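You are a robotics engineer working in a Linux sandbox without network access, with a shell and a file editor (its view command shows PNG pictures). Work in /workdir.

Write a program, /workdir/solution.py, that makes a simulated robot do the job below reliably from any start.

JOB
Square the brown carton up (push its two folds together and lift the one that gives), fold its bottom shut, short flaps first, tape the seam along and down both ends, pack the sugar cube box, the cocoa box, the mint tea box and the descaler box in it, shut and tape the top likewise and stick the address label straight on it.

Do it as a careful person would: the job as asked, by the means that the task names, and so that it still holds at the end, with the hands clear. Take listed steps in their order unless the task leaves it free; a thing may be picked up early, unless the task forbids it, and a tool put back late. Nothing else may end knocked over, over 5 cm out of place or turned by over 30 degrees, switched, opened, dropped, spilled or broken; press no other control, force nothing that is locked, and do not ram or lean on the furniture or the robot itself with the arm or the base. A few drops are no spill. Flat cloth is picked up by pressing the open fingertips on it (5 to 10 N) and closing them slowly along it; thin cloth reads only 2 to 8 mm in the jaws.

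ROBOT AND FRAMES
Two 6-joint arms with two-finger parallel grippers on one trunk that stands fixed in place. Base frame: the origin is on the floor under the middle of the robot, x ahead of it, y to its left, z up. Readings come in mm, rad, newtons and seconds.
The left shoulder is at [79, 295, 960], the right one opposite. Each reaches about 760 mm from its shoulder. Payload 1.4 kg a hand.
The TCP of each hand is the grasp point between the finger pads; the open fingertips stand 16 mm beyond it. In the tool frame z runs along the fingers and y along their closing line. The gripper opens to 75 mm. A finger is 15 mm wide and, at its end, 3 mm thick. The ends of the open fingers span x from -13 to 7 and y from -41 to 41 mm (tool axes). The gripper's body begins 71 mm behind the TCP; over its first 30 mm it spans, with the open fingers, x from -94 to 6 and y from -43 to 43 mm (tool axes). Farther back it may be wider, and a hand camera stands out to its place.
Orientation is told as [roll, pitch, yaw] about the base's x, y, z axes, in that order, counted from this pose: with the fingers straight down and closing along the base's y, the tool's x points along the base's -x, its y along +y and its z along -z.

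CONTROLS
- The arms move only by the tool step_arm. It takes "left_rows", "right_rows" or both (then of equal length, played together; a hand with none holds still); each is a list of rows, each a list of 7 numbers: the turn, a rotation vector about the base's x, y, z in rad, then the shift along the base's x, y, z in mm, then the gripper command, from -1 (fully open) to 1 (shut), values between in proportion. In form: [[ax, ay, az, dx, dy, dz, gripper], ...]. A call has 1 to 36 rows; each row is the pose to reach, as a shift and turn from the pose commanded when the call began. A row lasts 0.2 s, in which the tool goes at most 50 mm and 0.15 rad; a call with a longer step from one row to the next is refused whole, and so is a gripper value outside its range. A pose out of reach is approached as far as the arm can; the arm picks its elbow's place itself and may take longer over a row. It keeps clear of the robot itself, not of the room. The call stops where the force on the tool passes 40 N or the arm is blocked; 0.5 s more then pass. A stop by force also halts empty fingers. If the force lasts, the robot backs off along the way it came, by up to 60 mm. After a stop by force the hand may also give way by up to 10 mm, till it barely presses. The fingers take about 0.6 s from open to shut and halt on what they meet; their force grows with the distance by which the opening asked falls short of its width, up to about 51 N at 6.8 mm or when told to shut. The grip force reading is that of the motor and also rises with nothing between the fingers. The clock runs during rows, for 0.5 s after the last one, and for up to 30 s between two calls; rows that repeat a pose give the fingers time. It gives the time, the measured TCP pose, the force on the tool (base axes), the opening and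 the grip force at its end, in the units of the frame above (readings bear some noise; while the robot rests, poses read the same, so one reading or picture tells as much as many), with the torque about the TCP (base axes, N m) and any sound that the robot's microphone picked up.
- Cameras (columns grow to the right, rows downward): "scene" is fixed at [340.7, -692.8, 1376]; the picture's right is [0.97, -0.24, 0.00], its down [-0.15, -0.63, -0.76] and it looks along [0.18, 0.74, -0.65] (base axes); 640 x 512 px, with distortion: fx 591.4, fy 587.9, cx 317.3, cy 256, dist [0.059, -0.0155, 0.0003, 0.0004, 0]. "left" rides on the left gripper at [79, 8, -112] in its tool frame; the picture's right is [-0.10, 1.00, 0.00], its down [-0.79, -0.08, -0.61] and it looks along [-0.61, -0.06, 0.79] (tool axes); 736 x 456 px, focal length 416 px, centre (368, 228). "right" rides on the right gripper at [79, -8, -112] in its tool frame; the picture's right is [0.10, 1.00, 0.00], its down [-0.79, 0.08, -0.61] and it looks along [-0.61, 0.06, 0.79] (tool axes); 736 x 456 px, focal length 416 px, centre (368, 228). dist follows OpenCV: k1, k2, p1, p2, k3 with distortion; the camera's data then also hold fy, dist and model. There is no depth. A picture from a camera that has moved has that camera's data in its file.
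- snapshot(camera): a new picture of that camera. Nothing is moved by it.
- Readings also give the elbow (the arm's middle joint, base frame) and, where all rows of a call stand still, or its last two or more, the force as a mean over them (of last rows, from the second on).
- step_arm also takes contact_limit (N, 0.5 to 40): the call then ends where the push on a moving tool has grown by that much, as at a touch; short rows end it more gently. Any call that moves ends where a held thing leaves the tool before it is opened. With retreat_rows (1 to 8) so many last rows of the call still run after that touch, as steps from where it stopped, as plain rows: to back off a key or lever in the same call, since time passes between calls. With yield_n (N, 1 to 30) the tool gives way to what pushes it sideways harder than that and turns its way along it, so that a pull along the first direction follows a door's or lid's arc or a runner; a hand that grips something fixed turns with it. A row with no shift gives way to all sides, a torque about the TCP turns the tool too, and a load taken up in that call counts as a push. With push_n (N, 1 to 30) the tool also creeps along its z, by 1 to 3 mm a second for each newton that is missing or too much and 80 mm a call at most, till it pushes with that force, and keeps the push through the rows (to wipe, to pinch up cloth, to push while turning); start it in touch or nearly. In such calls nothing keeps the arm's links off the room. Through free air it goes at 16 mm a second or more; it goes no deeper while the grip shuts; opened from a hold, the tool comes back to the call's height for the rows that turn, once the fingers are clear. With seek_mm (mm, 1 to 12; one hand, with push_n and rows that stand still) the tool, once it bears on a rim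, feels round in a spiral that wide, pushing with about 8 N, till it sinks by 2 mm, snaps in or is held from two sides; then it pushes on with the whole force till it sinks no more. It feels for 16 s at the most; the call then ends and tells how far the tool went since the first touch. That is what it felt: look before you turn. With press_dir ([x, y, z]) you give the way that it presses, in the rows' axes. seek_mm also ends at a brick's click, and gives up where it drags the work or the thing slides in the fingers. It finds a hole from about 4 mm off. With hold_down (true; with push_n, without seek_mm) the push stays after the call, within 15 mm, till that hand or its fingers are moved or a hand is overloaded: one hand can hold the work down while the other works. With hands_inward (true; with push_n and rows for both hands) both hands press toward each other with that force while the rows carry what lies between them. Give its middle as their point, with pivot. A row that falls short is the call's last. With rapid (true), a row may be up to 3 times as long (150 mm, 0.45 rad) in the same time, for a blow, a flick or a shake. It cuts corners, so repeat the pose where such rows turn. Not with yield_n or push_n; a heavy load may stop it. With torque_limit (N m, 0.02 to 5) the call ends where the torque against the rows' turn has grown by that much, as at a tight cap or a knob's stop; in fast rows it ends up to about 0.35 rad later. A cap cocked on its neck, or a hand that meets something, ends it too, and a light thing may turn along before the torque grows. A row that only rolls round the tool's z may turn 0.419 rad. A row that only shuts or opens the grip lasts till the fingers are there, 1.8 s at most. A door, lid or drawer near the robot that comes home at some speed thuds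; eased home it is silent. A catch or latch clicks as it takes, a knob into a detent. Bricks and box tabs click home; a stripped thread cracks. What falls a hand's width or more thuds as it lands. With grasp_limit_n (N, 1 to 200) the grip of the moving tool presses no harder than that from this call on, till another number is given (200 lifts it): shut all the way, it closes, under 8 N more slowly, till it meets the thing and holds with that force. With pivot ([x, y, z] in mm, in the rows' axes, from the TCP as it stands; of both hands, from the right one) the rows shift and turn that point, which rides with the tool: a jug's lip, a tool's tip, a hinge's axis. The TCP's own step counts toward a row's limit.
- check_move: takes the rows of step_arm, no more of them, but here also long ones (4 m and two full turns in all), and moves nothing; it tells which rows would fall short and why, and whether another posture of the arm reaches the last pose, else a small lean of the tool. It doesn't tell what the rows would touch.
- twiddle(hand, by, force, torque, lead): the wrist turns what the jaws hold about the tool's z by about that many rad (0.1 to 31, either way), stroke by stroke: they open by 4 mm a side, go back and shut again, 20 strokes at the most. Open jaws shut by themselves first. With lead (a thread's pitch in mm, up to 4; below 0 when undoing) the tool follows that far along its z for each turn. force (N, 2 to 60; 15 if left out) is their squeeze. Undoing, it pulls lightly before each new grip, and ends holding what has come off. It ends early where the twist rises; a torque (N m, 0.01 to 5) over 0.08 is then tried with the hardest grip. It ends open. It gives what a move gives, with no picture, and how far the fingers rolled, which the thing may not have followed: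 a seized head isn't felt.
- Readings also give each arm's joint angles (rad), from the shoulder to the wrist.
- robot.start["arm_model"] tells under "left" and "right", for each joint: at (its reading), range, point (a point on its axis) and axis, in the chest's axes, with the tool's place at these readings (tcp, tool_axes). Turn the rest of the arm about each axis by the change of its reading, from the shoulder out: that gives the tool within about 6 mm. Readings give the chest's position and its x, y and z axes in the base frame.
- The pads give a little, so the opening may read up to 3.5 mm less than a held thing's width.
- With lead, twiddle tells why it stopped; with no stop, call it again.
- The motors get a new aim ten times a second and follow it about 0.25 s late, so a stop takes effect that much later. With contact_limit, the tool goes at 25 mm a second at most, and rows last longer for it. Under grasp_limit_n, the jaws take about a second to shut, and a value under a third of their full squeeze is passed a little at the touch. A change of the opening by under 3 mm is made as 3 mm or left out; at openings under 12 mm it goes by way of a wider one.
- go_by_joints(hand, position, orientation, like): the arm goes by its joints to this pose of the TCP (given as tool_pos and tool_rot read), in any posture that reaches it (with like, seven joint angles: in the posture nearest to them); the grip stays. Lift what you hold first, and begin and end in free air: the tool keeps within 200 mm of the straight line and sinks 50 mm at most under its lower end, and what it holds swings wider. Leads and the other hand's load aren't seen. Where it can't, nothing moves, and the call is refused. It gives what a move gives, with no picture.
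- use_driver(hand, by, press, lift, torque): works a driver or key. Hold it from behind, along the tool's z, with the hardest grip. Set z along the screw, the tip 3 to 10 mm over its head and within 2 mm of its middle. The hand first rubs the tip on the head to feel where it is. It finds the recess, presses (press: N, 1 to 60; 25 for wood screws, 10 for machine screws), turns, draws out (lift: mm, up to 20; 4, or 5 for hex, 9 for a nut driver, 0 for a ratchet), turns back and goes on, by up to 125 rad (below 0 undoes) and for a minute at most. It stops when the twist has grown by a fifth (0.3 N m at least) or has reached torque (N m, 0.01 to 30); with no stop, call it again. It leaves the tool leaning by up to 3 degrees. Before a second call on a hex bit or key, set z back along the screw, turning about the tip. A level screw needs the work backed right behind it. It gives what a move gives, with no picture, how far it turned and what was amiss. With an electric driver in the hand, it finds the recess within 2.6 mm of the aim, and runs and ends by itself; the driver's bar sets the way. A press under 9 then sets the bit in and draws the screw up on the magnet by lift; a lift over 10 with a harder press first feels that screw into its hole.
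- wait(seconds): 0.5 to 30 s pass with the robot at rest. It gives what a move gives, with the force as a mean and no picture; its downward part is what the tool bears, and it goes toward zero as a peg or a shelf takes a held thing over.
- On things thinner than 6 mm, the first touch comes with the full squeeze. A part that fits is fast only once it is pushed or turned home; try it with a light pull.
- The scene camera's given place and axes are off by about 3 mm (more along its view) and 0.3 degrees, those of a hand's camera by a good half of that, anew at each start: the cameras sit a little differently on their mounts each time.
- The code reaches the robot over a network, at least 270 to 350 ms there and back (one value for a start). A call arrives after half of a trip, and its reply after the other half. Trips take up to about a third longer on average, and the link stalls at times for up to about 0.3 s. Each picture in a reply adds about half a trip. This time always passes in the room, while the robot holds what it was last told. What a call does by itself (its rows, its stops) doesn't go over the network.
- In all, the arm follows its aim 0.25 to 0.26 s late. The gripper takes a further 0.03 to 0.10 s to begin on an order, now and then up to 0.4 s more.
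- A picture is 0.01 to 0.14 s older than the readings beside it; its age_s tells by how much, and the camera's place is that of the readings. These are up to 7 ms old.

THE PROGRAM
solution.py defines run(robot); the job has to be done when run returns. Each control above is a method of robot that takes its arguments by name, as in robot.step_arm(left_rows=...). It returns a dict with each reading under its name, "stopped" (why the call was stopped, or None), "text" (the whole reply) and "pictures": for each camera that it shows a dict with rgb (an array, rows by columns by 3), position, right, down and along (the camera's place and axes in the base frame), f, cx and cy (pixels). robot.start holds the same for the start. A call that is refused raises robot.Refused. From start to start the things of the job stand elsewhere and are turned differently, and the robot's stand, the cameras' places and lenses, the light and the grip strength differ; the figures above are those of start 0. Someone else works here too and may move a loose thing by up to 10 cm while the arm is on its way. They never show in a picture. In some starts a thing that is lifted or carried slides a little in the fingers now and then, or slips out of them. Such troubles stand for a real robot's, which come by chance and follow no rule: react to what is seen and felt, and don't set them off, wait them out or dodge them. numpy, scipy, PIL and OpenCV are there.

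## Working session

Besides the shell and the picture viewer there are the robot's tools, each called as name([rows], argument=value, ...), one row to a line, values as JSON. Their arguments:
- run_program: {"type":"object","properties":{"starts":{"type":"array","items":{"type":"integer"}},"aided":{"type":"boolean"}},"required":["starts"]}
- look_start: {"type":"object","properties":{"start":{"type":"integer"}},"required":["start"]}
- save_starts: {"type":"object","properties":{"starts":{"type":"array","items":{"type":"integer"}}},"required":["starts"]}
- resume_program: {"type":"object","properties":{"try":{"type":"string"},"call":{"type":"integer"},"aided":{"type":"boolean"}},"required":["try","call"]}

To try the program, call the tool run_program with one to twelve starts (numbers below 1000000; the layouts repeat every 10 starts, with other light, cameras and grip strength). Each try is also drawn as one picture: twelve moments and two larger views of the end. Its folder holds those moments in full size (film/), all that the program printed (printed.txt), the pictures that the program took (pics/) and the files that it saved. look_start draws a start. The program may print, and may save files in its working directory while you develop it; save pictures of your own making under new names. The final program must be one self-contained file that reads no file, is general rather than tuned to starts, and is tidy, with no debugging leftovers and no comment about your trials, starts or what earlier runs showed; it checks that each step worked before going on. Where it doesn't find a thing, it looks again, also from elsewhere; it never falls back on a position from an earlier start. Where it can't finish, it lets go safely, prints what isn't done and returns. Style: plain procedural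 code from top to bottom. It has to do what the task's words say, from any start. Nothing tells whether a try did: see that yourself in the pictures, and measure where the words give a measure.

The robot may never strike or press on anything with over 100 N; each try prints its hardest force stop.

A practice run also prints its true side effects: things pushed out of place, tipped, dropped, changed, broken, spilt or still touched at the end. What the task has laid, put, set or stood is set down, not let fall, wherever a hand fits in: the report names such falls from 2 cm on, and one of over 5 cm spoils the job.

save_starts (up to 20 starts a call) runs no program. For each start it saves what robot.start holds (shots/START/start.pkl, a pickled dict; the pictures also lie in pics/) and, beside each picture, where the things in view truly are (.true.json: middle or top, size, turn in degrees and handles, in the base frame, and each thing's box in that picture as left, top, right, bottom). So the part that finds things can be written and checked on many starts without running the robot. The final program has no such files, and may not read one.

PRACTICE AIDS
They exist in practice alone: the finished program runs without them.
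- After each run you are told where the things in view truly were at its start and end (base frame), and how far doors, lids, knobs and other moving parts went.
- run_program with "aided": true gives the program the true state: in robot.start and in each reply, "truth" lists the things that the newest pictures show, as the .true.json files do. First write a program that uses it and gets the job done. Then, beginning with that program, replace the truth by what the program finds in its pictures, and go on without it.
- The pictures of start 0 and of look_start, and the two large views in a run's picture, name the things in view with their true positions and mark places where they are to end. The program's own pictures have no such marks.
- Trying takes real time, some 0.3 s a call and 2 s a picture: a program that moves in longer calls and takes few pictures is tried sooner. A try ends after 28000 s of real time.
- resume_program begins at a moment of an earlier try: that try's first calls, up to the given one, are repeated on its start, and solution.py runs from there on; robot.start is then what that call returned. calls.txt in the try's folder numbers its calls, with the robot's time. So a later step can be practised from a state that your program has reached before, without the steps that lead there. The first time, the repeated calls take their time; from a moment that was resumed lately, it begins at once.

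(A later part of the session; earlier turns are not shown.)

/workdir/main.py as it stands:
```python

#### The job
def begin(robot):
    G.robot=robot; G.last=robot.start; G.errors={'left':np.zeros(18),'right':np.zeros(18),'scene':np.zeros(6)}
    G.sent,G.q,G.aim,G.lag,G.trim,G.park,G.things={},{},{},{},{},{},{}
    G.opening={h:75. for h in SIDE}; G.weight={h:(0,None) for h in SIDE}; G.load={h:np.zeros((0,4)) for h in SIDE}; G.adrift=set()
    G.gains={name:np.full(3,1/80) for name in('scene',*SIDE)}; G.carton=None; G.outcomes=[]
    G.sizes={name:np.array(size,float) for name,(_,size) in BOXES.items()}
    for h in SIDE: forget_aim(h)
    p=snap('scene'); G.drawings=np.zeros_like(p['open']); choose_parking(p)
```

```bash
cd /workdir && ls && wc -l *.py old/*.py && cat mk.sh && cat core.py
```

```text
an.py
core.py
dev.py
exp.py
last.sh
main.py
mk.sh
mont.py
old
pics
pics.sh
runs
shots
sight.py
solution.py
start0
steps.py
t.py
tmp
zoom.py
    27 an.py
   286 core.py
    50 dev.py
    10 exp.py
    10 main.py
    13 mont.py
   351 sight.py
   707 solution.py
     0 steps.py
     5 t.py
    15 zoom.py
    29 old/aid.py
    14 old/an.py
   220 old/base.py
    42 old/cal1.py
    35 old/cal2.py
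    28 old/cal3.py
    35 old/dry.py
     9 old/exp.py
   257 old/job.py
   260 old/vis.py
  2403 total
cat core.py sight.py steps.py main.py dev.py exp.py > solution.py
"""Make up the brown carton, pack the four boxes in it, tape it shut and label it.

Lengths are in mm, angles in rad and forces in N. Poses are 4 x 4 matrices in the base frame.
"""
from functools import lru_cache
from itertools import product
from types import SimpleNamespace
import cv2
import numpy as np
from scipy.optimize import least_squares
from scipy.sparse.csgraph import dijkstra
from scipy.spatial import ConvexHull
from scipy.spatial.distance import cdist
from scipy.spatial.transform import Rotation

# All that the program knows of the robot and of the things on the table.
G=SimpleNamespace()
class Trouble(Exception):
    """A step has not gone as it should."""
def require(condition,complaint):
    if not condition: raise Trouble(complaint)

#### Geometry
PI=np.pi
EX,EY,EZ=np.eye(3)
TABLE=750.
CORNERS=np.array(list(product((0.,1.),repeat=3)))
rad=np.radians
norm=np.linalg.norm
def rot(v): return Rotation.from_rotvec(v).as_matrix()
def rotvec(R): return Rotation.from_matrix(R).as_rotvec()
def Rx(a):
    c,s=np.cos(a),np.sin(a); return np.array([[1,0,0],[0,c,-s],[0,s,c]])
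def Ry(a):
    c,s=np.cos(a),np.sin(a); return np.array([[c,0,s],[0,1,0],[-s,0,c]])
def Rz(a):
    c,s=np.cos(a),np.sin(a); return np.array([[c,-s,0],[s,c,0],[0,0,1]])
def unit(v): return np.asarray(v,float)/norm(v)
def azimuth(v): return np.arctan2(v[1],v[0])
def pose(place,R=np.eye(3)):
    M=np.eye(4); M[:3,:3]=R; M[:3,3]=place; return M
def inv(M): return pose(-M[:3,:3].T@M[:3,3],M[:3,:3].T)
def ap(M,points):
    """Apply a pose to points."""
    return np.asarray(points,float)@M[:3,:3].T+M[:3,3]
def shift(M,d): return pose(M[:3,3]+d,M[:3,:3])
def nudge(x):
    """Small pose change from a shift and a turn, the turn in mm on a lever of 200 mm."""
    return pose(x[:3],rot(np.asarray(x[3:6])/200))
def slid(M,dx,dy,turn=0.,about=(0,0,0)):
    """M slid on the table and turned about the upright through one of its own points."""
    p=ap(M,about); return pose(p+[dx,dy,0],Rz(turn))@pose(-p)@M
def blend(A,B,t): return pose(A[:3,3]+(B[:3,3]-A[:3,3])*t,rot(rotvec(B[:3,:3]@A[:3,:3].T)*t)@A[:3,:3])
def apart(A,B):
    """Distance and angle between two poses."""
    return norm(B[:3,3]-A[:3,3]),norm(rotvec(B[:3,:3]@A[:3,:3].T))
def alike(A,B,distance,angle): return all(np.less(apart(A,B),(distance,angle)))
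def slab(corner,a,b,c): return corner+CORNERS@np.array([a,b,c])
def block(low,high): return low+CORNERS*np.subtract(high,low)
def cloud(slabs,step=12.):
    """Points that fill these slabs."""
    points=[]
    for s in slabs:
        sides=s[[4,2,1]]-s[0]
        grid=np.meshgrid(*[np.linspace(0,1,int(norm(v)/step)+2) if norm(v)>5 else [0.5] for v in sides])
        points.append(s[0]+np.reshape(grid,(3,-1)).T@sides)
    return np.concatenate(points)
def slab_gap(points,slabs):
    """Least distance from the points to the slabs; below zero inside one."""
    gaps=[]
    for s in slabs:
        sides=s[[4,2,1]]-s[0]; size=norm(sides,axis=1); d=abs((points-s.mean(0))@sides.T/size)-size/2
        gaps.append((norm(np.maximum(d,0),axis=1)+np.minimum(d.max(1),0)).min())
    return min(gaps)

#### The arms
SIDE={'left':1.,'right':-1.}
OTHER={'left':'right','right':'left'}
DOWN=np.diag([-1.,1,-1])
LIMITS=np.array([[-2.583,3.019],[-1.536,2.059],[0.45,3.054],[-1.536,1.536],[0.035,3.107],[-2.059,2.059]])
# Joint stiffness in N m per rad, and how far friction holds each joint behind its aim.
STIFFNESS=np.array([80,80,80,10,10,10.])
FRICTION=np.array([4,11,9,10,9,7])/1000
# The middle of the fingertips, and their edge on the camera's side, in the tool frame.
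TIP=np.array([-3,0,16.])
NAIL=np.array([7,0,16.])
def shoulder(h): return np.array([60,300*SIDE[h],960.])
def chain(h,q):
    """Nominal tool pose, and the places of the joints and of the wrist motor."""
    s=-SIDE[h]; R=Rz(s*q[0]); joints=[shoulder(h)+R@[20,0,0]]
    for angle,link in zip(q[1:4],([0,0,264],[-60,0,245],[0,0,74])):
        R=R@Ry(angle); joints.append(joints[-1]+R@link)
    joints.append(joints[-1]-R[:,0]*52); R=R@Rx(s*(q[4]-PI/2))@Rz(s*q[5])
    return pose(joints[3]+R@[44,0,166.3],R),joints
def forward(h,q): return chain(h,q)[0]
def inverse(h,M):
    """Nominal joint angles for a tool pose, or None."""
    s=-SIDE[h]; wrist=ap(M,[-44,0,-166.3])-shoulder(h); swing=azimuth(wrist); R=Rz(-swing)@M[:3,:3]
    pitch=(np.arctan2(R[0,2],R[2,2])+0.5)%(2*PI)-0.5; lean=-np.arcsin(np.clip(R[1,2],-1,1))
    roll=azimuth(((Ry(pitch)@Rx(lean)).T@R)[:,0])
    r=np.hypot(wrist[0],wrist[1])-20-74*np.sin(pitch); z=wrist[2]-74*np.cos(pitch); forearm=np.hypot(245,60)
    c=(r*r+z*z-264**2-forearm**2)/(2*264*forearm)
    if abs(c)>1: return None
    bend=np.arccos(c); upper=np.arctan2(r,z)-np.arctan2(forearm*np.sin(bend),264+forearm*c); elbow=bend+np.arctan2(60,245)
    return np.array([s*swing,upper,elbow,pitch-upper-elbow,PI/2+s*lean,s*roll])
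def posed(h,q,errors=None):
    """True tool pose at these joint readings."""
    e=G.errors[h] if errors is None else errors
    return pose(shoulder(h))@nudge(e[6:12])@pose(-shoulder(h))@forward(h,q+e[:6]/200)
def angles(h,M):
    """Joint readings at which the tool truly has this pose, or None."""
    e=G.errors[h]; q=inverse(h,pose(shoulder(h))@inv(nudge(e[6:12]))@pose(-shoulder(h))@M)
    return None if q is None else q-e[:6]/200
def room(h,*poses):
    """How far the joints stay from their limits in these poses; below zero out of reach."""
    least=9.
    for M in poses:
        q=angles(h,M)
        if q is None: return -1.
        least=min(least,(q-LIMITS[:,0]).min(),(LIMITS[:,1]-q).min())
    return least
def jacobian(h,q,point):
    """Metres that a point of the tool goes for each rad of each joint."""
    moved=np.array([ap(forward(h,q+d),point) for d in np.eye(6)*1e-5])
    return (moved-ap(forward(h,q),point)).T*100
def press(h,M,force,point=TIP):
    """The aim that makes the soft arm push with this force while its tool is held at M."""
    q=angles(h,M)
    if q is None or not np.any(force): return M
    return posed(h,q+jacobian(h,q,point).T@force/STIFFNESS)
def facing(heading,tilt,roll=0.):
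    """Tool axes with the fingers tilted from straight down toward a heading."""
    return Rz(heading)@Ry(-tilt)@Rz(roll)@DOWN
def tip(place,R,point=TIP):
    """Tool pose that puts a point of the tool at a place."""
    return pose(place-R@point,R)
def touch(place,normal,R):
    """Tool pose whose shut fingertips just reach a surface."""
    m=abs(R.T@normal); return tip(place+normal*(m[0]*10+m[1]*3.3),R)
def reading(h): return pose(G.last[h+'_tool_pos'],Rotation.from_euler('xyz',G.last[h+'_tool_rot']).as_matrix()@DOWN)
def joints(h): return np.delete(G.last[h+'_joint angles'],2)
def here(h): return posed(h,joints(h))
def width(h): return G.last[h+'_gripper_width']

#### Moving
def forget_aim(h):
    """Take the arm's present pose for its aim."""
    G.sent[h]=reading(h); G.q[h]=joints(h); G.aim[h]=here(h); G.lag[h]=np.zeros(6); G.trim[h]=np.zeros(6)
def command(h,M):
    """The pose to send so that the tool truly gets to M, against joint friction and its load."""
    q=angles(h,M); require(q is not None,f'a pose is out of reach of the {h} arm')
    G.lag[h]=np.clip(G.lag[h]+4*(q-G.q[h]),-FRICTION,FRICTION); G.q[h]=q
    weight,centre=G.weight[h]; sag=jacobian(h,q,centre)[2]*weight/STIFFNESS if weight else 0
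    return forward(h,q+G.lag[h]+G.trim[h]+sag)
def steps(A,B,stride,turn): return max(1,int(np.ceil(max(np.divide(apart(A,B),(stride,turn))))))
def play(paths,openings={},**options):
    """Send the hands through these poses, one a row, with these openings. Returns what the robot said."""
    rows={h:[] for h in paths}; sent=dict(G.sent); count=len(next(iter(paths.values()))); said=''
    widths={h:np.broadcast_to(openings.get(h,G.opening[h]),count) for h in paths}
    for i in range(count):
        new={h:command(h,path[i]) for h,path in paths.items()}; n=max(steps(sent[h],new[h],48,0.145) for h in paths)
        for h in paths:
            rows[h]+=[(blend(sent[h],new[h],(j+1)/n),widths[h][i]) for j in range(n)]; G.aim[h]=paths[h][i]
        sent.update(new)
    for i in range(0,len(next(iter(rows.values()))),36):
        call={}
        for h in paths:
            A=G.sent[h]; part=rows[h][i:i+36]; G.sent[h],G.opening[h]=part[-1]
            call[h+'_rows']=[np.r_[rotvec(M[:3,:3]@A[:3,:3].T),M[:3,3]-A[:3,3],1-w/37.5].round(5).tolist() for M,w in part]
        G.last=G.robot.step_arm(**call,**options); said+=G.last['text']
        if G.last['stopped'] or 'out of reach' in G.last['text']:
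            for h in paths: forget_aim(h); G.adrift.add(h)
            raise Trouble(f"a move was cut short ({G.last['stopped'] or 'out of reach'})")
    return said
def anchor(h):
    """Make the arm's aim known again after a move that was cut short."""
    M=forward(h,G.q[h]); turn=Rotation.from_matrix(M[:3,:3]@DOWN).as_euler('xyz'); G.adrift.discard(h)
    try: G.last=G.robot.go_by_joints(hand=h,position=M[:3,3].tolist(),orientation=turn.tolist())
    except G.robot.Refused: return
    G.sent[h]=M; G.lag[h]=np.zeros(6); G.trim[h]=np.zeros(6)
def move(stride,turn=None,hold=0,openings={},**goals):
    """Go straight through a pose or a list of poses for each hand, by at most stride and turn a row."""
    goals={h:[G.aim[h]]+(way if isinstance(way,list) else [way]) for h,way in goals.items()}
    paths={h:[] for h in goals}; turn=turn or min(0.13,stride*0.005)
    for k in range(1,len(next(iter(goals.values())))):
        n=max(steps(way[k-1],way[k],stride,turn) for way in goals.values())
        for h,way in goals.items(): paths[h]+=[blend(way[k-1],way[k],(i+1)/n) for i in range(n)]
    return play({h:path+path[-1:]*hold for h,path in paths.items()},openings)
def miss(h,point=TIP):
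    """From where a point of the tool should be to where it is."""
    return ap(here(h),point)-ap(G.aim[h],point)
def settle(*hands,within=1.5,point=TIP):
    """In free air, take out what the hands are off their aims."""
    for _ in range(3):
        off=[h for h in hands if norm(miss(h,point))>within or apart(here(h),G.aim[h])[1]>within*0.012]
        if not off: return
        for h in off:
            error=G.q[h]-joints(h); lag=np.where(abs(error)>0.003,np.sign(error)*FRICTION,G.lag[h]); onward=lag*G.lag[h]>0
            G.trim[h]=np.clip(G.trim[h]+np.where(onward,error,error/2),-0.06,0.06); G.lag[h]=np.where(onward,G.lag[h],lag*0.6)
        play({h:[G.aim[h]]*2 for h in off})
def grip(h,opening,**options): play({h:[G.aim[h]]*5},{h:opening},**options)
def wait(seconds): G.last=G.robot.wait(seconds=seconds)

#### Keeping clear
FINGER=np.array([(7,0,16),(-13,0,16),(7,3.5,16),(-13,3.5,16),(7,0,-71),(7,23,-62),(7,23,-71),(7,6,-8),(-62,0,-48),(-62,0,-71),(-62,23,-62),(-62,23,-71)],float)
HAND_BALLS=np.array([(-3,0,0,12),(-22,0,-42,36),(-44,0,-85,62),(-44,0,-150,38),(-44,0,-205,42),(80,0,-114,28),(30,0,-158,14)],float)
TRUNK=block((98,-280,760),(102,280,920))
def hand_parts(w):
    """Convex pieces of a hand that is open by w: fingers, their slides, body, motor, camera, bracket and wrist."""
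    parts=[FINGER*[1,s,1]+[0,s*w/2,0] for s in(1,-1)]
    for s in(1,-1): parts+=[block((-96,s*w/2,-72),(-36,s*(w/2+24),-50)),block((-36,s*(w/2+23),-80),(8,s*(w/2-39),-62))]
    parts+=[block((-94,-43,-101),(6,43,-71)),block((-76,-32,-240),(-12,32,-100)),block((62,-24,-132),(98,24,-96))]
    return parts+[slab(np.array([-12,-6,-198]),(82,0,65),(0,12,0),(0,0,16)),block((-84,-45,-290),(-4,45,-200))]
@lru_cache(None)
def hand_planes(w): return [np.unique(ConvexHull(part).equations.round(4),axis=0) for part in hand_parts(w)]
def hand_gaps(M,w,points):
    """How far each point is from a hand, up to 99."""
    local=ap(inv(M),points); gaps=np.full(len(points),99.); near=np.flatnonzero((abs(local-[0,0,-135])<[150,110,205]).all(1))
    for planes in hand_planes(round(w)): gaps[near]=np.minimum(gaps[near],(local[near]@planes[:,:3].T+planes[:,3]).max(1))
    return gaps
def hand_height(M,w):
    """Height over the table of a hand's lowest part, the fingers aside."""
    return ap(M,np.concatenate(hand_parts(w)[2:]))[:,2].min()-TABLE
def carried(h,M): return np.c_[ap(M,G.load[h][:,:3]),G.load[h][:,3]]
def links(h,q):
    """Balls (centre, radius) round the links of an arm."""
    at=chain(h,q)[1]
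    return np.array([np.r_[a+(b-a)*t,r] for a,b,r,n in zip(at,at[1:],(40,40,42,36),(5,5,1,1)) for t in np.arange(1,n+1)/n])
def arm_balls(h,q,w):
    M=posed(h,q); hand=np.c_[ap(M,HAND_BALLS[:,:3]),HAND_BALLS[:,3]]; hand[:2,3]+=w/2
    return np.r_[hand,links(h,q),carried(h,M)]
def obstacles():
    """Points of all that the arms must keep clear of, and where each thing's points begin."""
    groups=[cloud(solids(name),15) for name in G.things]+[cloud([TRUNK],25)]
    if G.carton: groups.append(cloud(panels(G.carton)))
    return np.concatenate(groups),np.cumsum([0]+[len(g) for g in groups[:-1]])
def clearances(h,q,w,things):
    """Distances of an arm and its load from each thing, from the table and from the other arm."""
    points,first=things; M=posed(h,q); load=carried(h,M); balls=np.r_[links(h,q),load]
    gaps=np.minimum((cdist(points,balls[:,:3])-balls[:,3]).min(1),hand_gaps(M,w,points))
    height=(load[:,2]-load[:,3]-TABLE+5).min(initial=hand_height(M,w))
    own=arm_balls(h,q,w); other=arm_balls(OTHER[h],G.q[OTHER[h]],width(OTHER[h]))
    return np.r_[np.minimum.reduceat(gaps,first),height,(cdist(own[:,:3],other[:,:3])-own[:,3:]-other[:,3]).min()]
def route(h,goal,w):
    """Joint angles to pass through on the way to a pose, by a lazy search over lifted and backed-off postures."""
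    things=obstacles(); ends=[G.q[h],angles(h,goal)]; given=[clearances(h,q,w,things) for q in ends]
    nodes=list(ends); random=np.random.default_rng(0)
    for M in(G.aim[h],goal):
        inward=unit((shoulder(h)-M[:3,3])*[1,1,0])
        for back,up,near in((40,0,0),(90,0,0),(0,50,0),(0,110,0),(0,180,0),(50,60,0),(80,130,0),(0,80,60),(0,160,80)):
            N=shift(M,-M[:3,2]*back+EZ*up+inward*near)
            if room(h,N)>0.05: nodes.append(angles(h,N))
    while len(nodes)<60:
        place=random.uniform([250,-80,930],[520,420,1130])*[1,SIDE[h],1]
        N=pose(place,facing(*random.uniform([-1.2,0,-1.2],[0.4,1.2,1.2])*[SIDE[h],1,1]))
        if room(h,N)>0.1: nodes.append(angles(h,N))
    nodes=np.array(nodes); length=cdist(nodes,nodes,'chebyshev')+0.05; cost=length.copy(); known={}
    def lack(i,j):
        worst=0.
        for q in np.linspace(nodes[i],nodes[j],int(length[i,j]/0.04)+2)[1:]:
            need=np.minimum(28,np.min([gaps+50*abs(q-end).max() for gaps,end in zip(given,ends)],0))-3
            worst=max(worst,(need-clearances(h,q,w,things)).max())
            if worst>25: break
        return worst
    while True:
        toward=dijkstra(cost,indices=1,return_predecessors=True)[1]; way=[0]
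        while way[-1]!=1: way.append(toward[way[-1]])
        new=[edge for edge in zip(way,way[1:]) if edge not in known]
        if not new: break
        i,j=new[0]; known[i,j]=known[j,i]=lack(i,j); cost[i,j]=cost[j,i]=length[i,j]+known[i,j]
    log('  route',h,len(way)-2,'lack %.0f'%max(known[e] for e in zip(way,way[1:])))
    return nodes[way]
def travel(openings={},**goals):
    """Take each hand in turn to its pose, round all that is in the way."""
    for h,M in goals.items():
        require(room(h,M)>0,f'a pose is out of reach of the {h} arm')
        if h in G.adrift: anchor(h)
        opening=openings.get(h,G.opening[h]); way=route(h,M,max(width(h),opening)); path=[]
        for a,b in zip(way,way[1:]):
            leg=[posed(h,a),posed(h,b)]
            while max(steps(A,B,42,0.13) for A,B in zip(leg,leg[1:]))>1:
                leg=[posed(h,q) for q in np.linspace(a,b,len(leg)+1+len(leg)//6)]
            path+=leg[1:]+leg[-1:]
        half=len(path)//2; path+=path[-1:]*max(0,4-half)
        play({h:path},{h:[G.opening[h]]*half+[opening]*(len(path)-half)})
def park(*hands): travel(**{h:posed(h,G.park[h]) for h in hands or SIDE})
```

```bash
cd /workdir && cat sight.py
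```

```text
#### The things
CARD=3.2
BOXES={'sugar cube box':('blue',(88,52,36)),'cocoa box':('red',(90,50,40)),'mint tea box':('green',(75,54,40)),'descaler box':('yellow',(80,46,30))}
# The gun's frame has its origin in the roller, x from the handle to the roller and z along the roller.
HUB=np.array([-105.5,59,0])
GUN_BALLS=np.array([(0,0,0,30),(-50,15,0,38),(-105,59,0,62),(-180,32,0,22),(-230,32,0,22),(-280,32,0,22)],float)
GUN_RED=[block((-295,22,-13),(-165,43,13)),HUB+[(36*np.cos(a),36*np.sin(a),26) for a in np.arange(20)*PI/10]]
# The leaflet's frame lies in the middle of its front edge, the label's in its middle.
LEAFLET=slab(np.array([0,-210,0]),(134,0,265),(0,420,0),(2,0,-1))
LABEL=block((-57,-38,-0.2),(57,38,0.2))
def appearance(name):
    """A thing's colour, the parts that show it, and the height of its frame."""
    if name in BOXES:
        size=G.sizes[name]; return BOXES[name][0],[block(-size/2,size/2)],TABLE+size[2]/2
    return {'tape gun':('red',GUN_RED,779),'label':('white',[LABEL],825),'leaflet':('white',[LEAFLET],TABLE)}[name]
def solids(name):
    """Slabs that hold a thing, where it stands."""
    if name=='tape gun': parts=[block((-295,20,-15),(-160,45,15)),block((-160,5,-29),(-52,113,29)),block((-52,-14,-29),(14,45,29))]
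    elif name=='label': parts=[block((-35,-61,-75),(86,61,0)),LABEL]
    else: parts=appearance(name)[1]
    return ap(G.things[name],parts)
def carton(frame,skew,flaps):
    """A state of the carton.

    The frame lies in the middle of the front wall's outside, with x along that wall, y from bottom to top and z inward.
    The skew is the angle between front and side wall. The flaps are front, right, back and left, first at the bottom.
    """
    return SimpleNamespace(frame=frame,skew=skew,flaps=np.array(flaps,float))
def centre(c): return np.array([75*np.cos(c.skew),0,CARD+75*np.sin(c.skew)])
def panels(c):
    """The four walls and eight flaps as slabs."""
    side=np.array([np.cos(c.skew),0,np.sin(c.skew)])*150; folds=np.array([[-105,0,CARD],[105,0,CARD]]); folds=np.r_[folds,folds[::-1]+side]
    slabs=np.zeros((12,8,3))
    for i,(a,b) in enumerate(zip(folds,np.roll(folds,-1,0))):
        along=unit(b-a); out=np.array([along[2],0,-along[0]]); half=47. if i%2 else 50.5
        slabs[i]=slab(a-EY*half,b-a,EY*2*half,out*CARD)
        for k,end in((i,-EY),(i+4,EY)):
            cos,sin=np.cos(c.flaps[k]),np.sin(c.flaps[k]); face=out*cos+end*sin
            slabs[4+k]=slab(a+along*3+end*half+(out-face)*CARD/2,b-a-6*along,(end*cos-out*sin)*76.3,face*CARD)
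    return ap(c.frame,slabs)
def middle(c=None):
    """Upright frame in the carton's middle, with y along its long walls toward the robot's left."""
    c=c or G.carton; y=unit(c.frame[:3,0]*[1,1,0]); y*=np.sign(y[1])
    return pose(ap(c.frame,centre(c)),np.c_[np.cross(y,EZ),y,EZ])
def placed(M,c=None):
    """The carton as it would be with its middle at M."""
    c=c or G.carton; return carton(M@inv(middle(c))@c.frame,c.skew,c.flaps)
def lying(c): return abs(c.frame[2,1])<0.5
def upper_flaps(c):
    """Numbers of the flaps at the upper end of the standing carton: the near and far long one, the left and right short one."""
    first=0 if c.frame[2,1]<0 else 4; at=ap(inv(middle(c)),panels(carton(c.frame,c.skew,np.zeros(8))).mean(1))[4+first:8+first]
    return first+np.array([at[:,0].argmin(),at[:,0].argmax(),at[:,1].argmax(),at[:,1].argmin()])
def folded(flaps,angle):
    """The carton as it would be with these flaps at this angle."""
    c=carton(G.carton.frame,G.carton.skew,G.carton.flaps); c.flaps[flaps]=angle; return c
def flat(frame): return carton(frame,rad(2.2),np.zeros(8))

#### Pictures
# Shares of red, green and blue once a camera is balanced so that the card reads CARD_COLOUR.
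CARD_COLOUR=np.array([1.25,1.03,0.77])
HUES={'white':(.325,.333,.342),'card':(.41,.338,.252),'tape':(.5,.335,.165),'red':(.55,.23,.22),'yellow':(.46,.39,.15),'green':(.23,.46,.31),'blue':(.17,.29,.54),'teal':(.15,.41,.44)}
# For each colour, the mix of the channels in which its edges stand out.
CONTRAST={'white':(0,0,.4),'card':(1,0,-1),'red':(1,-1,0),'yellow':(.5,.5,-1),'green':(-.5,1,-.5),'blue':(-.5,-.5,1)}
def mount(h):
    """Nominal pose of a hand's camera in its tool frame."""
    along=unit([-0.61,-0.06*SIDE[h],0.79]); down=unit(np.cross(along,[-0.1*SIDE[h],1,0]))
    return pose([79,8*SIDE[h],-112],np.c_[np.cross(down,along),down,along])
def camera_pose(p,errors=None):
    e=G.errors[p['name']] if errors is None else errors
    return p['given']@nudge(e) if p['name']=='scene' else posed(p['name'],p['joints'],e)@p['given']@nudge(e[12:])
def project(p,points):
    Q=ap(inv(p['pose']),points); z=np.maximum(Q[...,2],5); x=Q[...,0]/z; y=Q[...,1]/z
    k1,k2,p1,p2,k3=p.get('dist',np.zeros(5)); r=np.minimum(x*x+y*y,1.5); g=1+r*(k1+r*(k2+r*k3))
    x,y=x*g+2*p1*x*y+p2*(r+2*x*x),y*g+p1*(r+2*y*y)+2*p2*x*y
    return np.stack([x*p['f']+p['cx'],y*p.get('fy',p['f'])+p['cy']],-1)-0.5
def depth(p,points): return ap(inv(p['pose']),points)[...,2]
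def lookup(image,pixels):
    """The image's values at these pixels; zero beyond its border."""
    u=np.rint(pixels).astype(int); size=np.array(image.shape[1::-1]); v=np.clip(u,0,size-1)
    return image[v[...,1],v[...,0]]*(u==v).all(-1)
def paint(p,parts,balls=()):
    """Where convex parts and balls show in a picture."""
    mask=np.zeros(p['rgb'].shape[:2],'u1')
    for part in parts:
        if depth(p,part).min()>15: cv2.fillConvexPoly(mask,cv2.convexHull(np.clip(project(p,part),-5e3,5e3).astype('i4')),1)
    for ball in balls:
        z=depth(p,ball[:3])
        if z>ball[3]: cv2.circle(mask,project(p,ball[:3]).astype(int).tolist(),int(1.15*ball[3]*p['f']/z),1,-1)
    return mask
def arm_shadow(p,h,q):
    """What an arm and its load hide in a picture."""
    M=posed(h,q); parts=hand_parts(width(h)); balls=carried(h,M)
    if p['name']==h: parts=parts[:7]
    else: balls=np.r_[balls,links(h,q),[np.r_[shoulder(h),55]]]
    return paint(p,[ap(M,part) for part in parts],balls)
def snap(name):
    """A new picture, with its camera's true pose and the pixels that the arms leave open."""
    p=G.robot.snapshot(camera=name)['pictures'][name]; p['name']=name; p['given']=pose(p['position'],np.c_[p['right'],p['down'],p['along']])
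    if name in SIDE: p['given']=inv(reading(name))@p['given']; p['joints']=joints(name)
    p['pose']=camera_pose(p); grow=9 if name=='scene' else 21
    p['open']=cv2.dilate(sum(arm_shadow(p,h,joints(h)) for h in SIDE),np.ones((grow,grow),'u1'))==0
    keep_picture(p)
    return p
def balanced(p,blur): return cv2.GaussianBlur(p['rgb'].astype('f4'),(0,0),blur)*G.gains[p['name']].astype('f4')
def coloured(p,colour):
    """Where a picture has this colour."""
    image=balanced(p,1.)+0.03; shares=image/image.sum(2,keepdims=True)
    nearest=cdist(shares.reshape(-1,3),list(HUES.values())).argmin(1).reshape(shares.shape[:2]); names=list(HUES)
    if colour=='white': return (nearest==0)&(image.min(2)>1.25)
    return np.isin(nearest,[names.index(n) for n in(('card','tape') if colour=='card' else(colour,))])
def outline(p,parts,step):
    """Points along the outline of convex parts: the corners that each lies between, how far along, and its outward normal."""
    corners=np.concatenate(parts); pixels=project(p,corners); first=np.cumsum([0]+[len(part) for part in parts])
    hulls=[a+cv2.convexHull(pixels[a:b].astype('f4'),returnPoints=False)[:,0] for a,b in zip(first,first[1:])]
    i=np.concatenate(hulls); j=np.concatenate([np.roll(hull,-1) for hull in hulls]); run=pixels[j]-pixels[i]
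    normals=np.c_[run[:,1],-run[:,0]]/np.maximum(norm(run,axis=1,keepdims=True),1e-9)
    counts=np.rint(norm(corners[j]-corners[i],axis=1)/step).astype(int); edge=np.repeat(np.arange(len(i)),counts)
    t=np.concatenate([(np.arange(n)+0.5)/max(n,1) for n in counts])[:,None]; points=corners[i[edge]]*(1-t)+corners[j[edge]]*t
    keep=depth(p,points)>40; starts=np.cumsum([0]+[len(hull) for hull in hulls[:-1]])
    for out in(1.5,3,6):
        beyond=(project(p,points)+normals[edge]*out)@normals.T-(normals*pixels[i]).sum(1)
        keep&=np.maximum.reduceat(beyond,starts,axis=1).min(1)>0
    return i[edge][keep],j[edge][keep],t[keep],normals[edge][keep]
def between(parts,i,j,t):
    corners=np.concatenate(parts); return corners[i]*(1-t)+corners[j]*t
def search(pictures,colour,shape,span,step,turns):
    """The slide (dx, dy, turn) at which shape(dx, dy, turn) best frames the colour."""
    maps=[(p,coloured(p,colour)*p['open'],p['open']) for p in pictures]; best=np.zeros(3)
    for span,step,turns in((span,step,turns),(step*1.5,step/2,np.linspace(-1,1,5)*np.ptp(turns)/len(turns))):
        grid=np.array([(x,y,0) for x,y in product(np.arange(-span,span+1,step),repeat=2)]); found=[]
        for turn in best[2]+turns:
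            parts=shape(best[0],best[1],turn); score=np.zeros(len(grid))
            for p,mask,seen in maps:
                i,j,t,normals=outline(p,parts,8); some=slice(None,None,1+len(i)//70); points=between(parts,i,j,t)[some]
                if not len(points): continue
                out=normals[some]@p['pose'][:3,:2].T*step*0.8
                inner,outer=(project(p,grid[:,None]+points+side*out) for side in(-1,1))
                both=lookup(seen,inner)&lookup(seen,outer)
                score+=(both*(lookup(mask,inner)*1.2-0.2-lookup(mask,outer))).mean(1)
            found.append((score.max(),*(best[:2]+grid[score.argmax(),:2]),turn))
        best=np.array(max(found)[1:])
    return best
def edges(contrast,pixels,normals,radius):
    """Along each normal, the place where the contrast falls most steeply, and whether it is an edge."""
    offsets=np.arange(-radius-1,radius+1.1,0.5); at=(pixels[:,None]+normals[:,None]*offsets[:,None]).astype('f4')
    profile=cv2.remap(contrast,at[...,0],at[...,1],cv2.INTER_LINEAR,borderMode=cv2.BORDER_REPLICATE)
    fall=profile[:,:-4]-profile[:,4:]; offsets=offsets[2:-2]
    k=np.clip((fall*(1-0.3*abs(offsets)/radius)).argmax(1),1,len(offsets)-2); a,b,c=(fall[np.arange(len(k)),k+d] for d in(-1,0,1))
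    offset=offsets[k]+0.25*np.clip((a-c)/np.minimum(a-2*b+c,-1e-6),-2,2)
    return pixels+normals*offset[:,None],b>0.07
def refine(pictures,colour,shape,start,spread,radii):
    """Fit shape(*x) to the edges in the pictures, x being within about spread of start; the radii of the search are in mm.

    Returns x, the share of the outline that is in view, the share of that which meets an edge, and how well x is known.
    """
    contrasts=[balanced(p,0.7)@np.float32(CONTRAST[colour]) for p in pictures]; x=np.array(start,float)
    def misfit(x,matches):
        parts=shape(*x)
        return np.concatenate([((project(p,between(parts,*where))-edge)*normals).sum(1)/slack for p,where,edge,normals,slack in matches]+[(x-start)/spread])
    for radius in radii:
        parts=shape(*x); matches=[]; whole=seen=0; step=np.clip(np.ptp(np.concatenate(parts),axis=0).max()/30,3,7)
        for p,contrast in zip(pictures,contrasts):
            i,j,t,normals=outline(p,parts,step); points=between(parts,i,j,t); pixels=project(p,points); whole+=len(i)
            shown=lookup(p['open'],pixels+normals*3)&lookup(p['open'],pixels-normals*3); seen+=shown.sum()
            if not shown.any(): continue
            reach=max(2.5,radius*p['f']/np.median(depth(p,points)))
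            edge,real=edges(contrast,pixels,normals,reach); ok=shown&real&lookup(p['open'],edge)
            matches.append((p,(i[ok],j[ok],t[ok]),edge[ok],normals[ok],reach/4))
        if sum(len(m[2]) for m in matches)<12: return SimpleNamespace(x=x,seen=seen/max(whole,1),agree=0.,known=np.diag(1/np.square(spread)))
        fit=least_squares(misfit,x,loss='cauchy',x_scale=spread,max_nfev=12,args=(matches,)); x=fit.x
    return SimpleNamespace(x=x,seen=seen/whole,agree=(abs(fit.fun[:-len(x)])<2.2).sum()/seen,known=fit.jac.T@fit.jac)
def doubt(fit):
    """Standard error of a fitted slide, in mm on a lever of 100 mm."""
    return norm(np.sqrt(np.diag(np.linalg.inv(fit.known))[:3])*[1,1,100])
def behind_things(p,place,*spared):
    """The picture with those pixels shut that things nearer than a place may hide."""
    nearer=[part for name in G.things if name not in spared for part in solids(name) if norm(part.mean(0)-p['pose'][:3,3])<norm(place-p['pose'][:3,3])]
    return dict(p,open=p['open']&(cv2.dilate(paint(p,nearer),np.ones((5,5),'u1'))==0))
def locate(name,pictures,guess,span,turn):
    """A thing's pose within span and turn of a guess, or None."""
    colour,parts,height=appearance(name); guess=shift(guess,EZ*(height-guess[2,3])); pivot=np.concatenate(parts).mean(0)
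    def shape(*x): return [ap(slid(guess,*x,pivot),part) for part in parts]
    size=np.ptp(np.concatenate(parts),axis=0).max(); step=20 if name=='leaflet' else 9
    start=search(pictures,colour,shape,span,step,np.linspace(-turn,turn,3+int(turn*size/step/1.5)))
    pictures=[behind_things(p,ap(slid(guess,*start,pivot),pivot),name) for p in pictures]
    fit=refine(pictures,colour,shape,start,[30,30,0.4],(step*1.2,step/2,3,2))
    fill=[coloured(p,colour)[(paint(p,shape(*fit.x))>0)&p['open']] for p in pictures]; fill=np.concatenate(fill+[[0]]).mean()
    log('  locate',name,[p['name'] for p in pictures],fit.x,'seen %.2f agree %.2f fill %.2f doubt %.1f'%(fit.seen,fit.agree,fill,doubt(fit)))
    if fit.agree>(0.45 if name=='leaflet' else 0.6) and fill>0.45 and fit.seen>0.3 and doubt(fit)<4: return slid(guess,*fit.x,pivot)
    return None
def fit_carton(pictures,c,span):
    """Fit a state of the carton to the pictures: its place, and its skew where it lies or else its upper flaps."""
    def state(dx,dy,turn,*bends):
        new=carton(slid(c.frame,dx,dy,turn,centre(c)),c.skew,c.flaps)
        if bends and lying(c): new.skew=max(c.skew+bends[0],0.03)
        elif bends: new.flaps[loose]+=bends
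        return new
    def shape(*x): return panels(state(*x))
    def cover(x):
        """Card within the outline less all else within it, in square mm."""
        parts=shape(*x); return sum((paint(p,parts)*weight).sum() for p,weight in zip(pictures,weights))/len(pictures)
    loose=[0] if lying(c) else upper_flaps(c); place=ap(c.frame,centre(c))
    pictures=[behind_things(p,place) for p in pictures]
    for p in pictures:
        if p['name']=='scene': p['open']&=~G.drawings
    weights=[(coloured(p,'card')*2.-1)*p['open']*(depth(p,place)/p['f'])**2 for p in pictures]
    x=np.r_[search(pictures,'card',shape,span,14,np.linspace(-0.7,0.7,15)),np.zeros(len(loose))]
    for k,axis in zip(loose,np.eye(len(x))[3:]):
        bends=np.arange(-0.4,0.41,0.1) if lying(c) else np.r_[0,np.arange(-1.4,1.8,0.15)-c.flaps[k]]
        x=x+axis*max(bends,key=lambda bend: cover(x+axis*bend)-700*abs(bend))
    fit=refine(pictures,'card',shape,x,[30,30,0.3]+[0.1]*len(loose),(14,7,4,2.5))
    fit.carton=state(*fit.x); fit.cover=cover(fit.x); fit.good=fit.agree>0.6 and fit.seen>0.35 and doubt(fit)<3
    log('  carton',[p['name'] for p in pictures],fit.x[:2],np.degrees(fit.x[2:]),'seen %.2f agree %.2f doubt %.1f cover %.0f'%(fit.seen,fit.agree,doubt(fit),fit.cover))
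    return fit

#### Looking
# Where things are first looked for, how far round that, and by how much they may be turned.
USUAL={'leaflet':((710,-80),160,0.45),'tape gun':((630,-440),170,0.6),'label':((630,220),170,0.7),**{name:((440,240),240,PI/2) for name in sorted(BOXES,reverse=True)}}
def looking(h,target,heading,elevation,distance,row=110,roll=0.):
    """Tool pose whose camera has the target in this row, above the fingers."""
    along=Rz(heading)@Ry(elevation)@EX; right=Rz(heading)@EY
    R=np.c_[right,np.cross(along,right),along]@Rz(roll)@Rx(np.arctan2(row-228,416))
    return pose(target-along*distance,R)@inv(mount(h))
def overlook(h,target,distance,aside=0.,elevation=1.15):
    """A picture of the target from a free pose of a hand, or None where there is none."""
    things=obstacles(); heading=azimuth(target-shoulder(h))+aside
    ways=product(np.arange(-1.2,1.21,0.3),np.arange(-0.45,0.31,0.15),(1,1.2,0.85,1.45))
    for turn,rise,scale in sorted(ways,key=lambda way: abs(way[0])*0.4+abs(way[1])+abs(way[2]-1)):
        M=looking(h,target,heading+turn,elevation+rise,distance*scale)
        if room(h,M)>0.1 and M[0,3]>180 and M[2,3]>TABLE+120 and clearances(h,angles(h,M),75,things).min()>25:
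            travel(**{h:M},openings={h:75}); return snap(h)
    return None
def glances(h,target,distance):
    """Pictures of the surroundings of a place, each from elsewhere."""
    for offset,aside,scale in(((0,0),0,1),((0,0),0.7,1.3),((80,0),-0.7,1.3),((-80,80),0,1.3),((-80,-80),0,1.3),((80,80),0,1.3)):
        p=overlook(h,target+np.r_[offset,0],distance*scale,aside)
        if p is not None: yield p
def find(name,scene=None):
    """Find a thing in a picture of the scene, or else with a hand's camera."""
    place,span,turn=USUAL[name]; guess=G.things.get(name,pose([*place,TABLE])); h='right' if name in('tape gun','leaflet') else 'left'
    target=ap(guess,np.concatenate(appearance(name)[1]).mean(0)); M=locate(name,[scene or snap('scene')],guess,span,turn)
    if M is None:
        for p in glances(h,target,350):
            M=locate(name,[p],guess,span,turn)
            if M is not None: break
    require(M is not None,f'the {name} is not to be seen'); G.things[name]=M; compare(name)
def spot(name,h):
    """Take a thing's place anew from a hand close over it. It must still be about where it was."""
    M=locate(name,[snap(h)],G.things[name],20,0.2)
    require(M is not None and alike(M,G.things[name],25,0.25),f'the {name} has been moved'); G.things[name]=M; compare(name)
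def see_carton(*states,span=130):
    """Find the carton, which is in one of these states; where the arms hide it, look again and from elsewhere."""
    def judge(pictures):
        fit=max((fit_carton(pictures,c,span) for c in states),key=lambda fit: fit.cover)
        if fit.good: G.carton=fit.carton; G.outcomes=[]; compare('carton')
        return fit.good
    if judge([snap('scene')]): return
    park(); scene=snap('scene')
    if judge([scene]): return
    for h in SIDE:
        for p in glances(h,ap(states[0].frame,centre(states[0])),450):
            if judge([scene,p]): return
        park(h)
    raise Trouble('the carton is not to be seen')
def confirm_carton():
    """With the hands about to touch it, check that the carton has not been moved meanwhile."""
    fit=fit_carton([snap('scene')],G.carton,130); same=alike(middle(fit.carton),middle(),8,0.07); compare('carton',fit.carton)
    require(same or not fit.good and fit.seen<0.5,'the carton is not where it was')
def choose_parking(p):
    """For each arm, the posture out of the way that hides least of the table from the scene camera."""
    table=paint(p,[block((280,-430,TABLE),(660,330,TABLE+150))])
    postures=[np.r_[swing,bends,PI/2,0] for swing in(-0.9,-1.4,-0.4) for bends in((0,1.7,1.2),(-0.5,2.1,1.2))]
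    for h in SIDE: G.park[h]=min(postures,key=lambda q: (arm_shadow(p,h,q)&table).sum()+400*abs(q[0]+0.9))
def survey():
    """Find the flat carton and all the other things."""
    park(); p=snap('scene'); G.drawings=np.zeros_like(p['open']); G.things.clear()
    see_carton(G.carton or flat(pose([470,-30,TABLE],Rz(-PI/2))),span=200); balance(p,G.carton); compare('carton')
    for name in USUAL: find(name,p)
    drawn=coloured(p,'card')&(paint(p,solids('leaflet'))>0)
    G.drawings=cv2.dilate(drawn.astype('u1'),np.ones((5,5),'u1'))>0
def balance(p,c):
    """Set a camera's colours by the card."""
    G.gains[p['name']]=CARD_COLOUR/np.median(p['rgb'][(paint(p,panels(c))>0)&p['open']],0)

#### Calibration
# Expected size of an arm's errors: six joint offsets, then shift and turn of its base and of its camera.
ARM_SPREAD=np.array([2.5,6,6,8,6,8,10,5,4,1.5,3,1.5,2,2,3,0.8,0.8,0.8])
SCENE_SPREAD=np.array([3,3,6,1,1,1])
def aloft(h,q):
    """Whether a hand is well above all that stands on the table, and over the middle of it."""
    points=ap(forward(h,q),np.concatenate(hand_parts(75)))
    return points[:,2].min()>TABLE+100 and 170<points[:,0].min() and points[:,0].max()<630 and (points[:,1]*SIDE[h]).min()>-280
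def calibration_views(h,p,count):
    """Postures from which a hand's camera sees the flat carton, chosen to tell most about the arm's errors."""
    random=np.random.default_rng(1); parts=panels(G.carton); options=[]
    for _ in range(4000):
        target=ap(G.carton.frame,[*random.uniform([0,-70],[150,70]),0])
        turn,*way=random.uniform([-1.7,0.7,230,70,-0.9],[1.7,1.7,430,150,0.9])
        M=looking(h,target,azimuth(target-shoulder(h))+turn,*way)
        if room(h,M)<0.12 or not aloft(h,angles(h,M)): continue
        q=angles(h,M); view=dict(p,pose=M@mount(h)); i,j,t,normals=outline(view,parts,20); points=between(parts,i,j,t); pixels=project(view,points)
        shown=lookup(p['open'],pixels)
        def moved(camera): return ((project(dict(p,pose=camera),points)-pixels)*normals).sum(1)[shown]
        own=np.array([moved(view['pose']@nudge(d)) for d in np.eye(6)])
        if shown.mean()<0.4 or np.linalg.eigvalsh(own@own.T)[0]<0.04: continue
        effect=np.array([moved(posed(h,q,G.errors[h]+d)@mount(h)@nudge(d[12:])) for d in np.diag(ARM_SPREAD)/10])
        options.append((q,effect@effect.T*3))
        if len(options)==80: break
    known=np.eye(18); chosen=[]
    for _ in range(min(count,len(options))):
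        q,gain=options.pop(np.argmax([np.linalg.slogdet(known+gain)[1] for _,gain in options])); known=known+gain; chosen.append(q)
    return chosen
def resect(p,radii):
    """A camera's pose in the flat carton's frame from one picture, with the weights that it deserves; or None."""
    given=inv(G.carton.frame)@p['pose']; parts=panels(flat(np.eye(4)))
    fit=refine([p],'card',lambda *x: ap(p['pose']@inv(given@nudge(x)),parts),np.zeros(6),[40]*6,radii)
    if fit.agree<0.7: return None
    noise=np.linalg.inv(fit.known)*(2.5/4)**-2+np.diag([.5,.5,.5,1,1,1])*(0.02 if p['name']=='scene' else 0.3)
    return p,given@nudge(fit.x),np.linalg.cholesky(np.linalg.inv(noise)).T*0.6
def adjust(sightings):
    """Fit the errors of both arms and of the scene camera, and the carton's place, to all the sightings."""
    def misfit(x):
        errors=dict(zip(('left','right','scene'),np.split(x[:42],[18,36]))); back=inv(slid(G.carton.frame,*x[42:44],x[44]/200)); terms=[]
        for p,seen,weights in sightings:
            E=inv(seen)@back@camera_pose(p,errors[p['name']]); terms.append(weights@np.r_[E[:3,3],rotvec(E[:3,:3])*200])
        return np.concatenate(terms+[x/np.r_[ARM_SPREAD,ARM_SPREAD,SCENE_SPREAD,30,30,30]])
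    fit=least_squares(misfit,np.r_[G.errors['left'],G.errors['right'],G.errors['scene'],0,0,0],loss='soft_l1',f_scale=2,max_nfev=10); x=fit.x
    G.errors=dict(zip(('left','right','scene'),np.split(x[:42],[18,36]))); G.carton=flat(slid(G.carton.frame,*x[42:44],x[44]/200))
    for h in SIDE: G.aim[h]=posed(h,G.q[h])
    log('  adjust',len(sightings),'rms %.2f'%np.sqrt(np.mean(fit.fun**2)))
def calibrate():
    """Learn where the arms and cameras truly are by looking at the flat carton from many postures."""
    G.errors={'left':np.zeros(18),'right':np.zeros(18),'scene':np.zeros(6)}; park(); first=snap('scene')
    darkest=first['rgb'].min(2); G.gains['scene']=2.25/np.median(first['rgb'][darkest>np.percentile(darkest,93)],0)
    G.carton=G.carton or flat(pose([470,-30,TABLE],Rz(-PI/2))); see_carton(G.carton,span=200); G.carton=flat(G.carton.frame); balance(first,G.carton)
    sightings=[s for s in[resect(behind_things(first,G.carton.frame[:3,3]),(6,4,2.5))] if s]
    for h in('right','left'):
        views=calibration_views(h,snap(h),12); before=len(sightings); log('  views',len(views))
        while views:
            q=views.pop(np.argmin([abs(q-G.q[h]).max() for q in views]))
            if not all(aloft(h,between) for between in np.linspace(G.q[h],q,10)): travel(**{h:posed(h,np.array([0.3,0.2,1.5,1.2,PI/2,0]))})
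            travel(**{h:posed(h,q)}); p=snap(h)
            if len(sightings)==before: balance(p,G.carton)
            sighting=resect(p,(40,24,12,6,3,2))
            if sighting:
                sightings.append(sighting); balance(p,G.carton)
                if len(sightings)-before<4: adjust(sightings)
        park(h); require(len(sightings)-before>=6,f'the {h} camera did not find the carton often enough'); adjust(sightings)
    fit=fit_carton([snap('scene')],G.carton,130); log('  errors',G.errors)
    require(not fit.good or alike(fit.carton.frame,G.carton.frame,8,0.04),'the carton has been moved')
```

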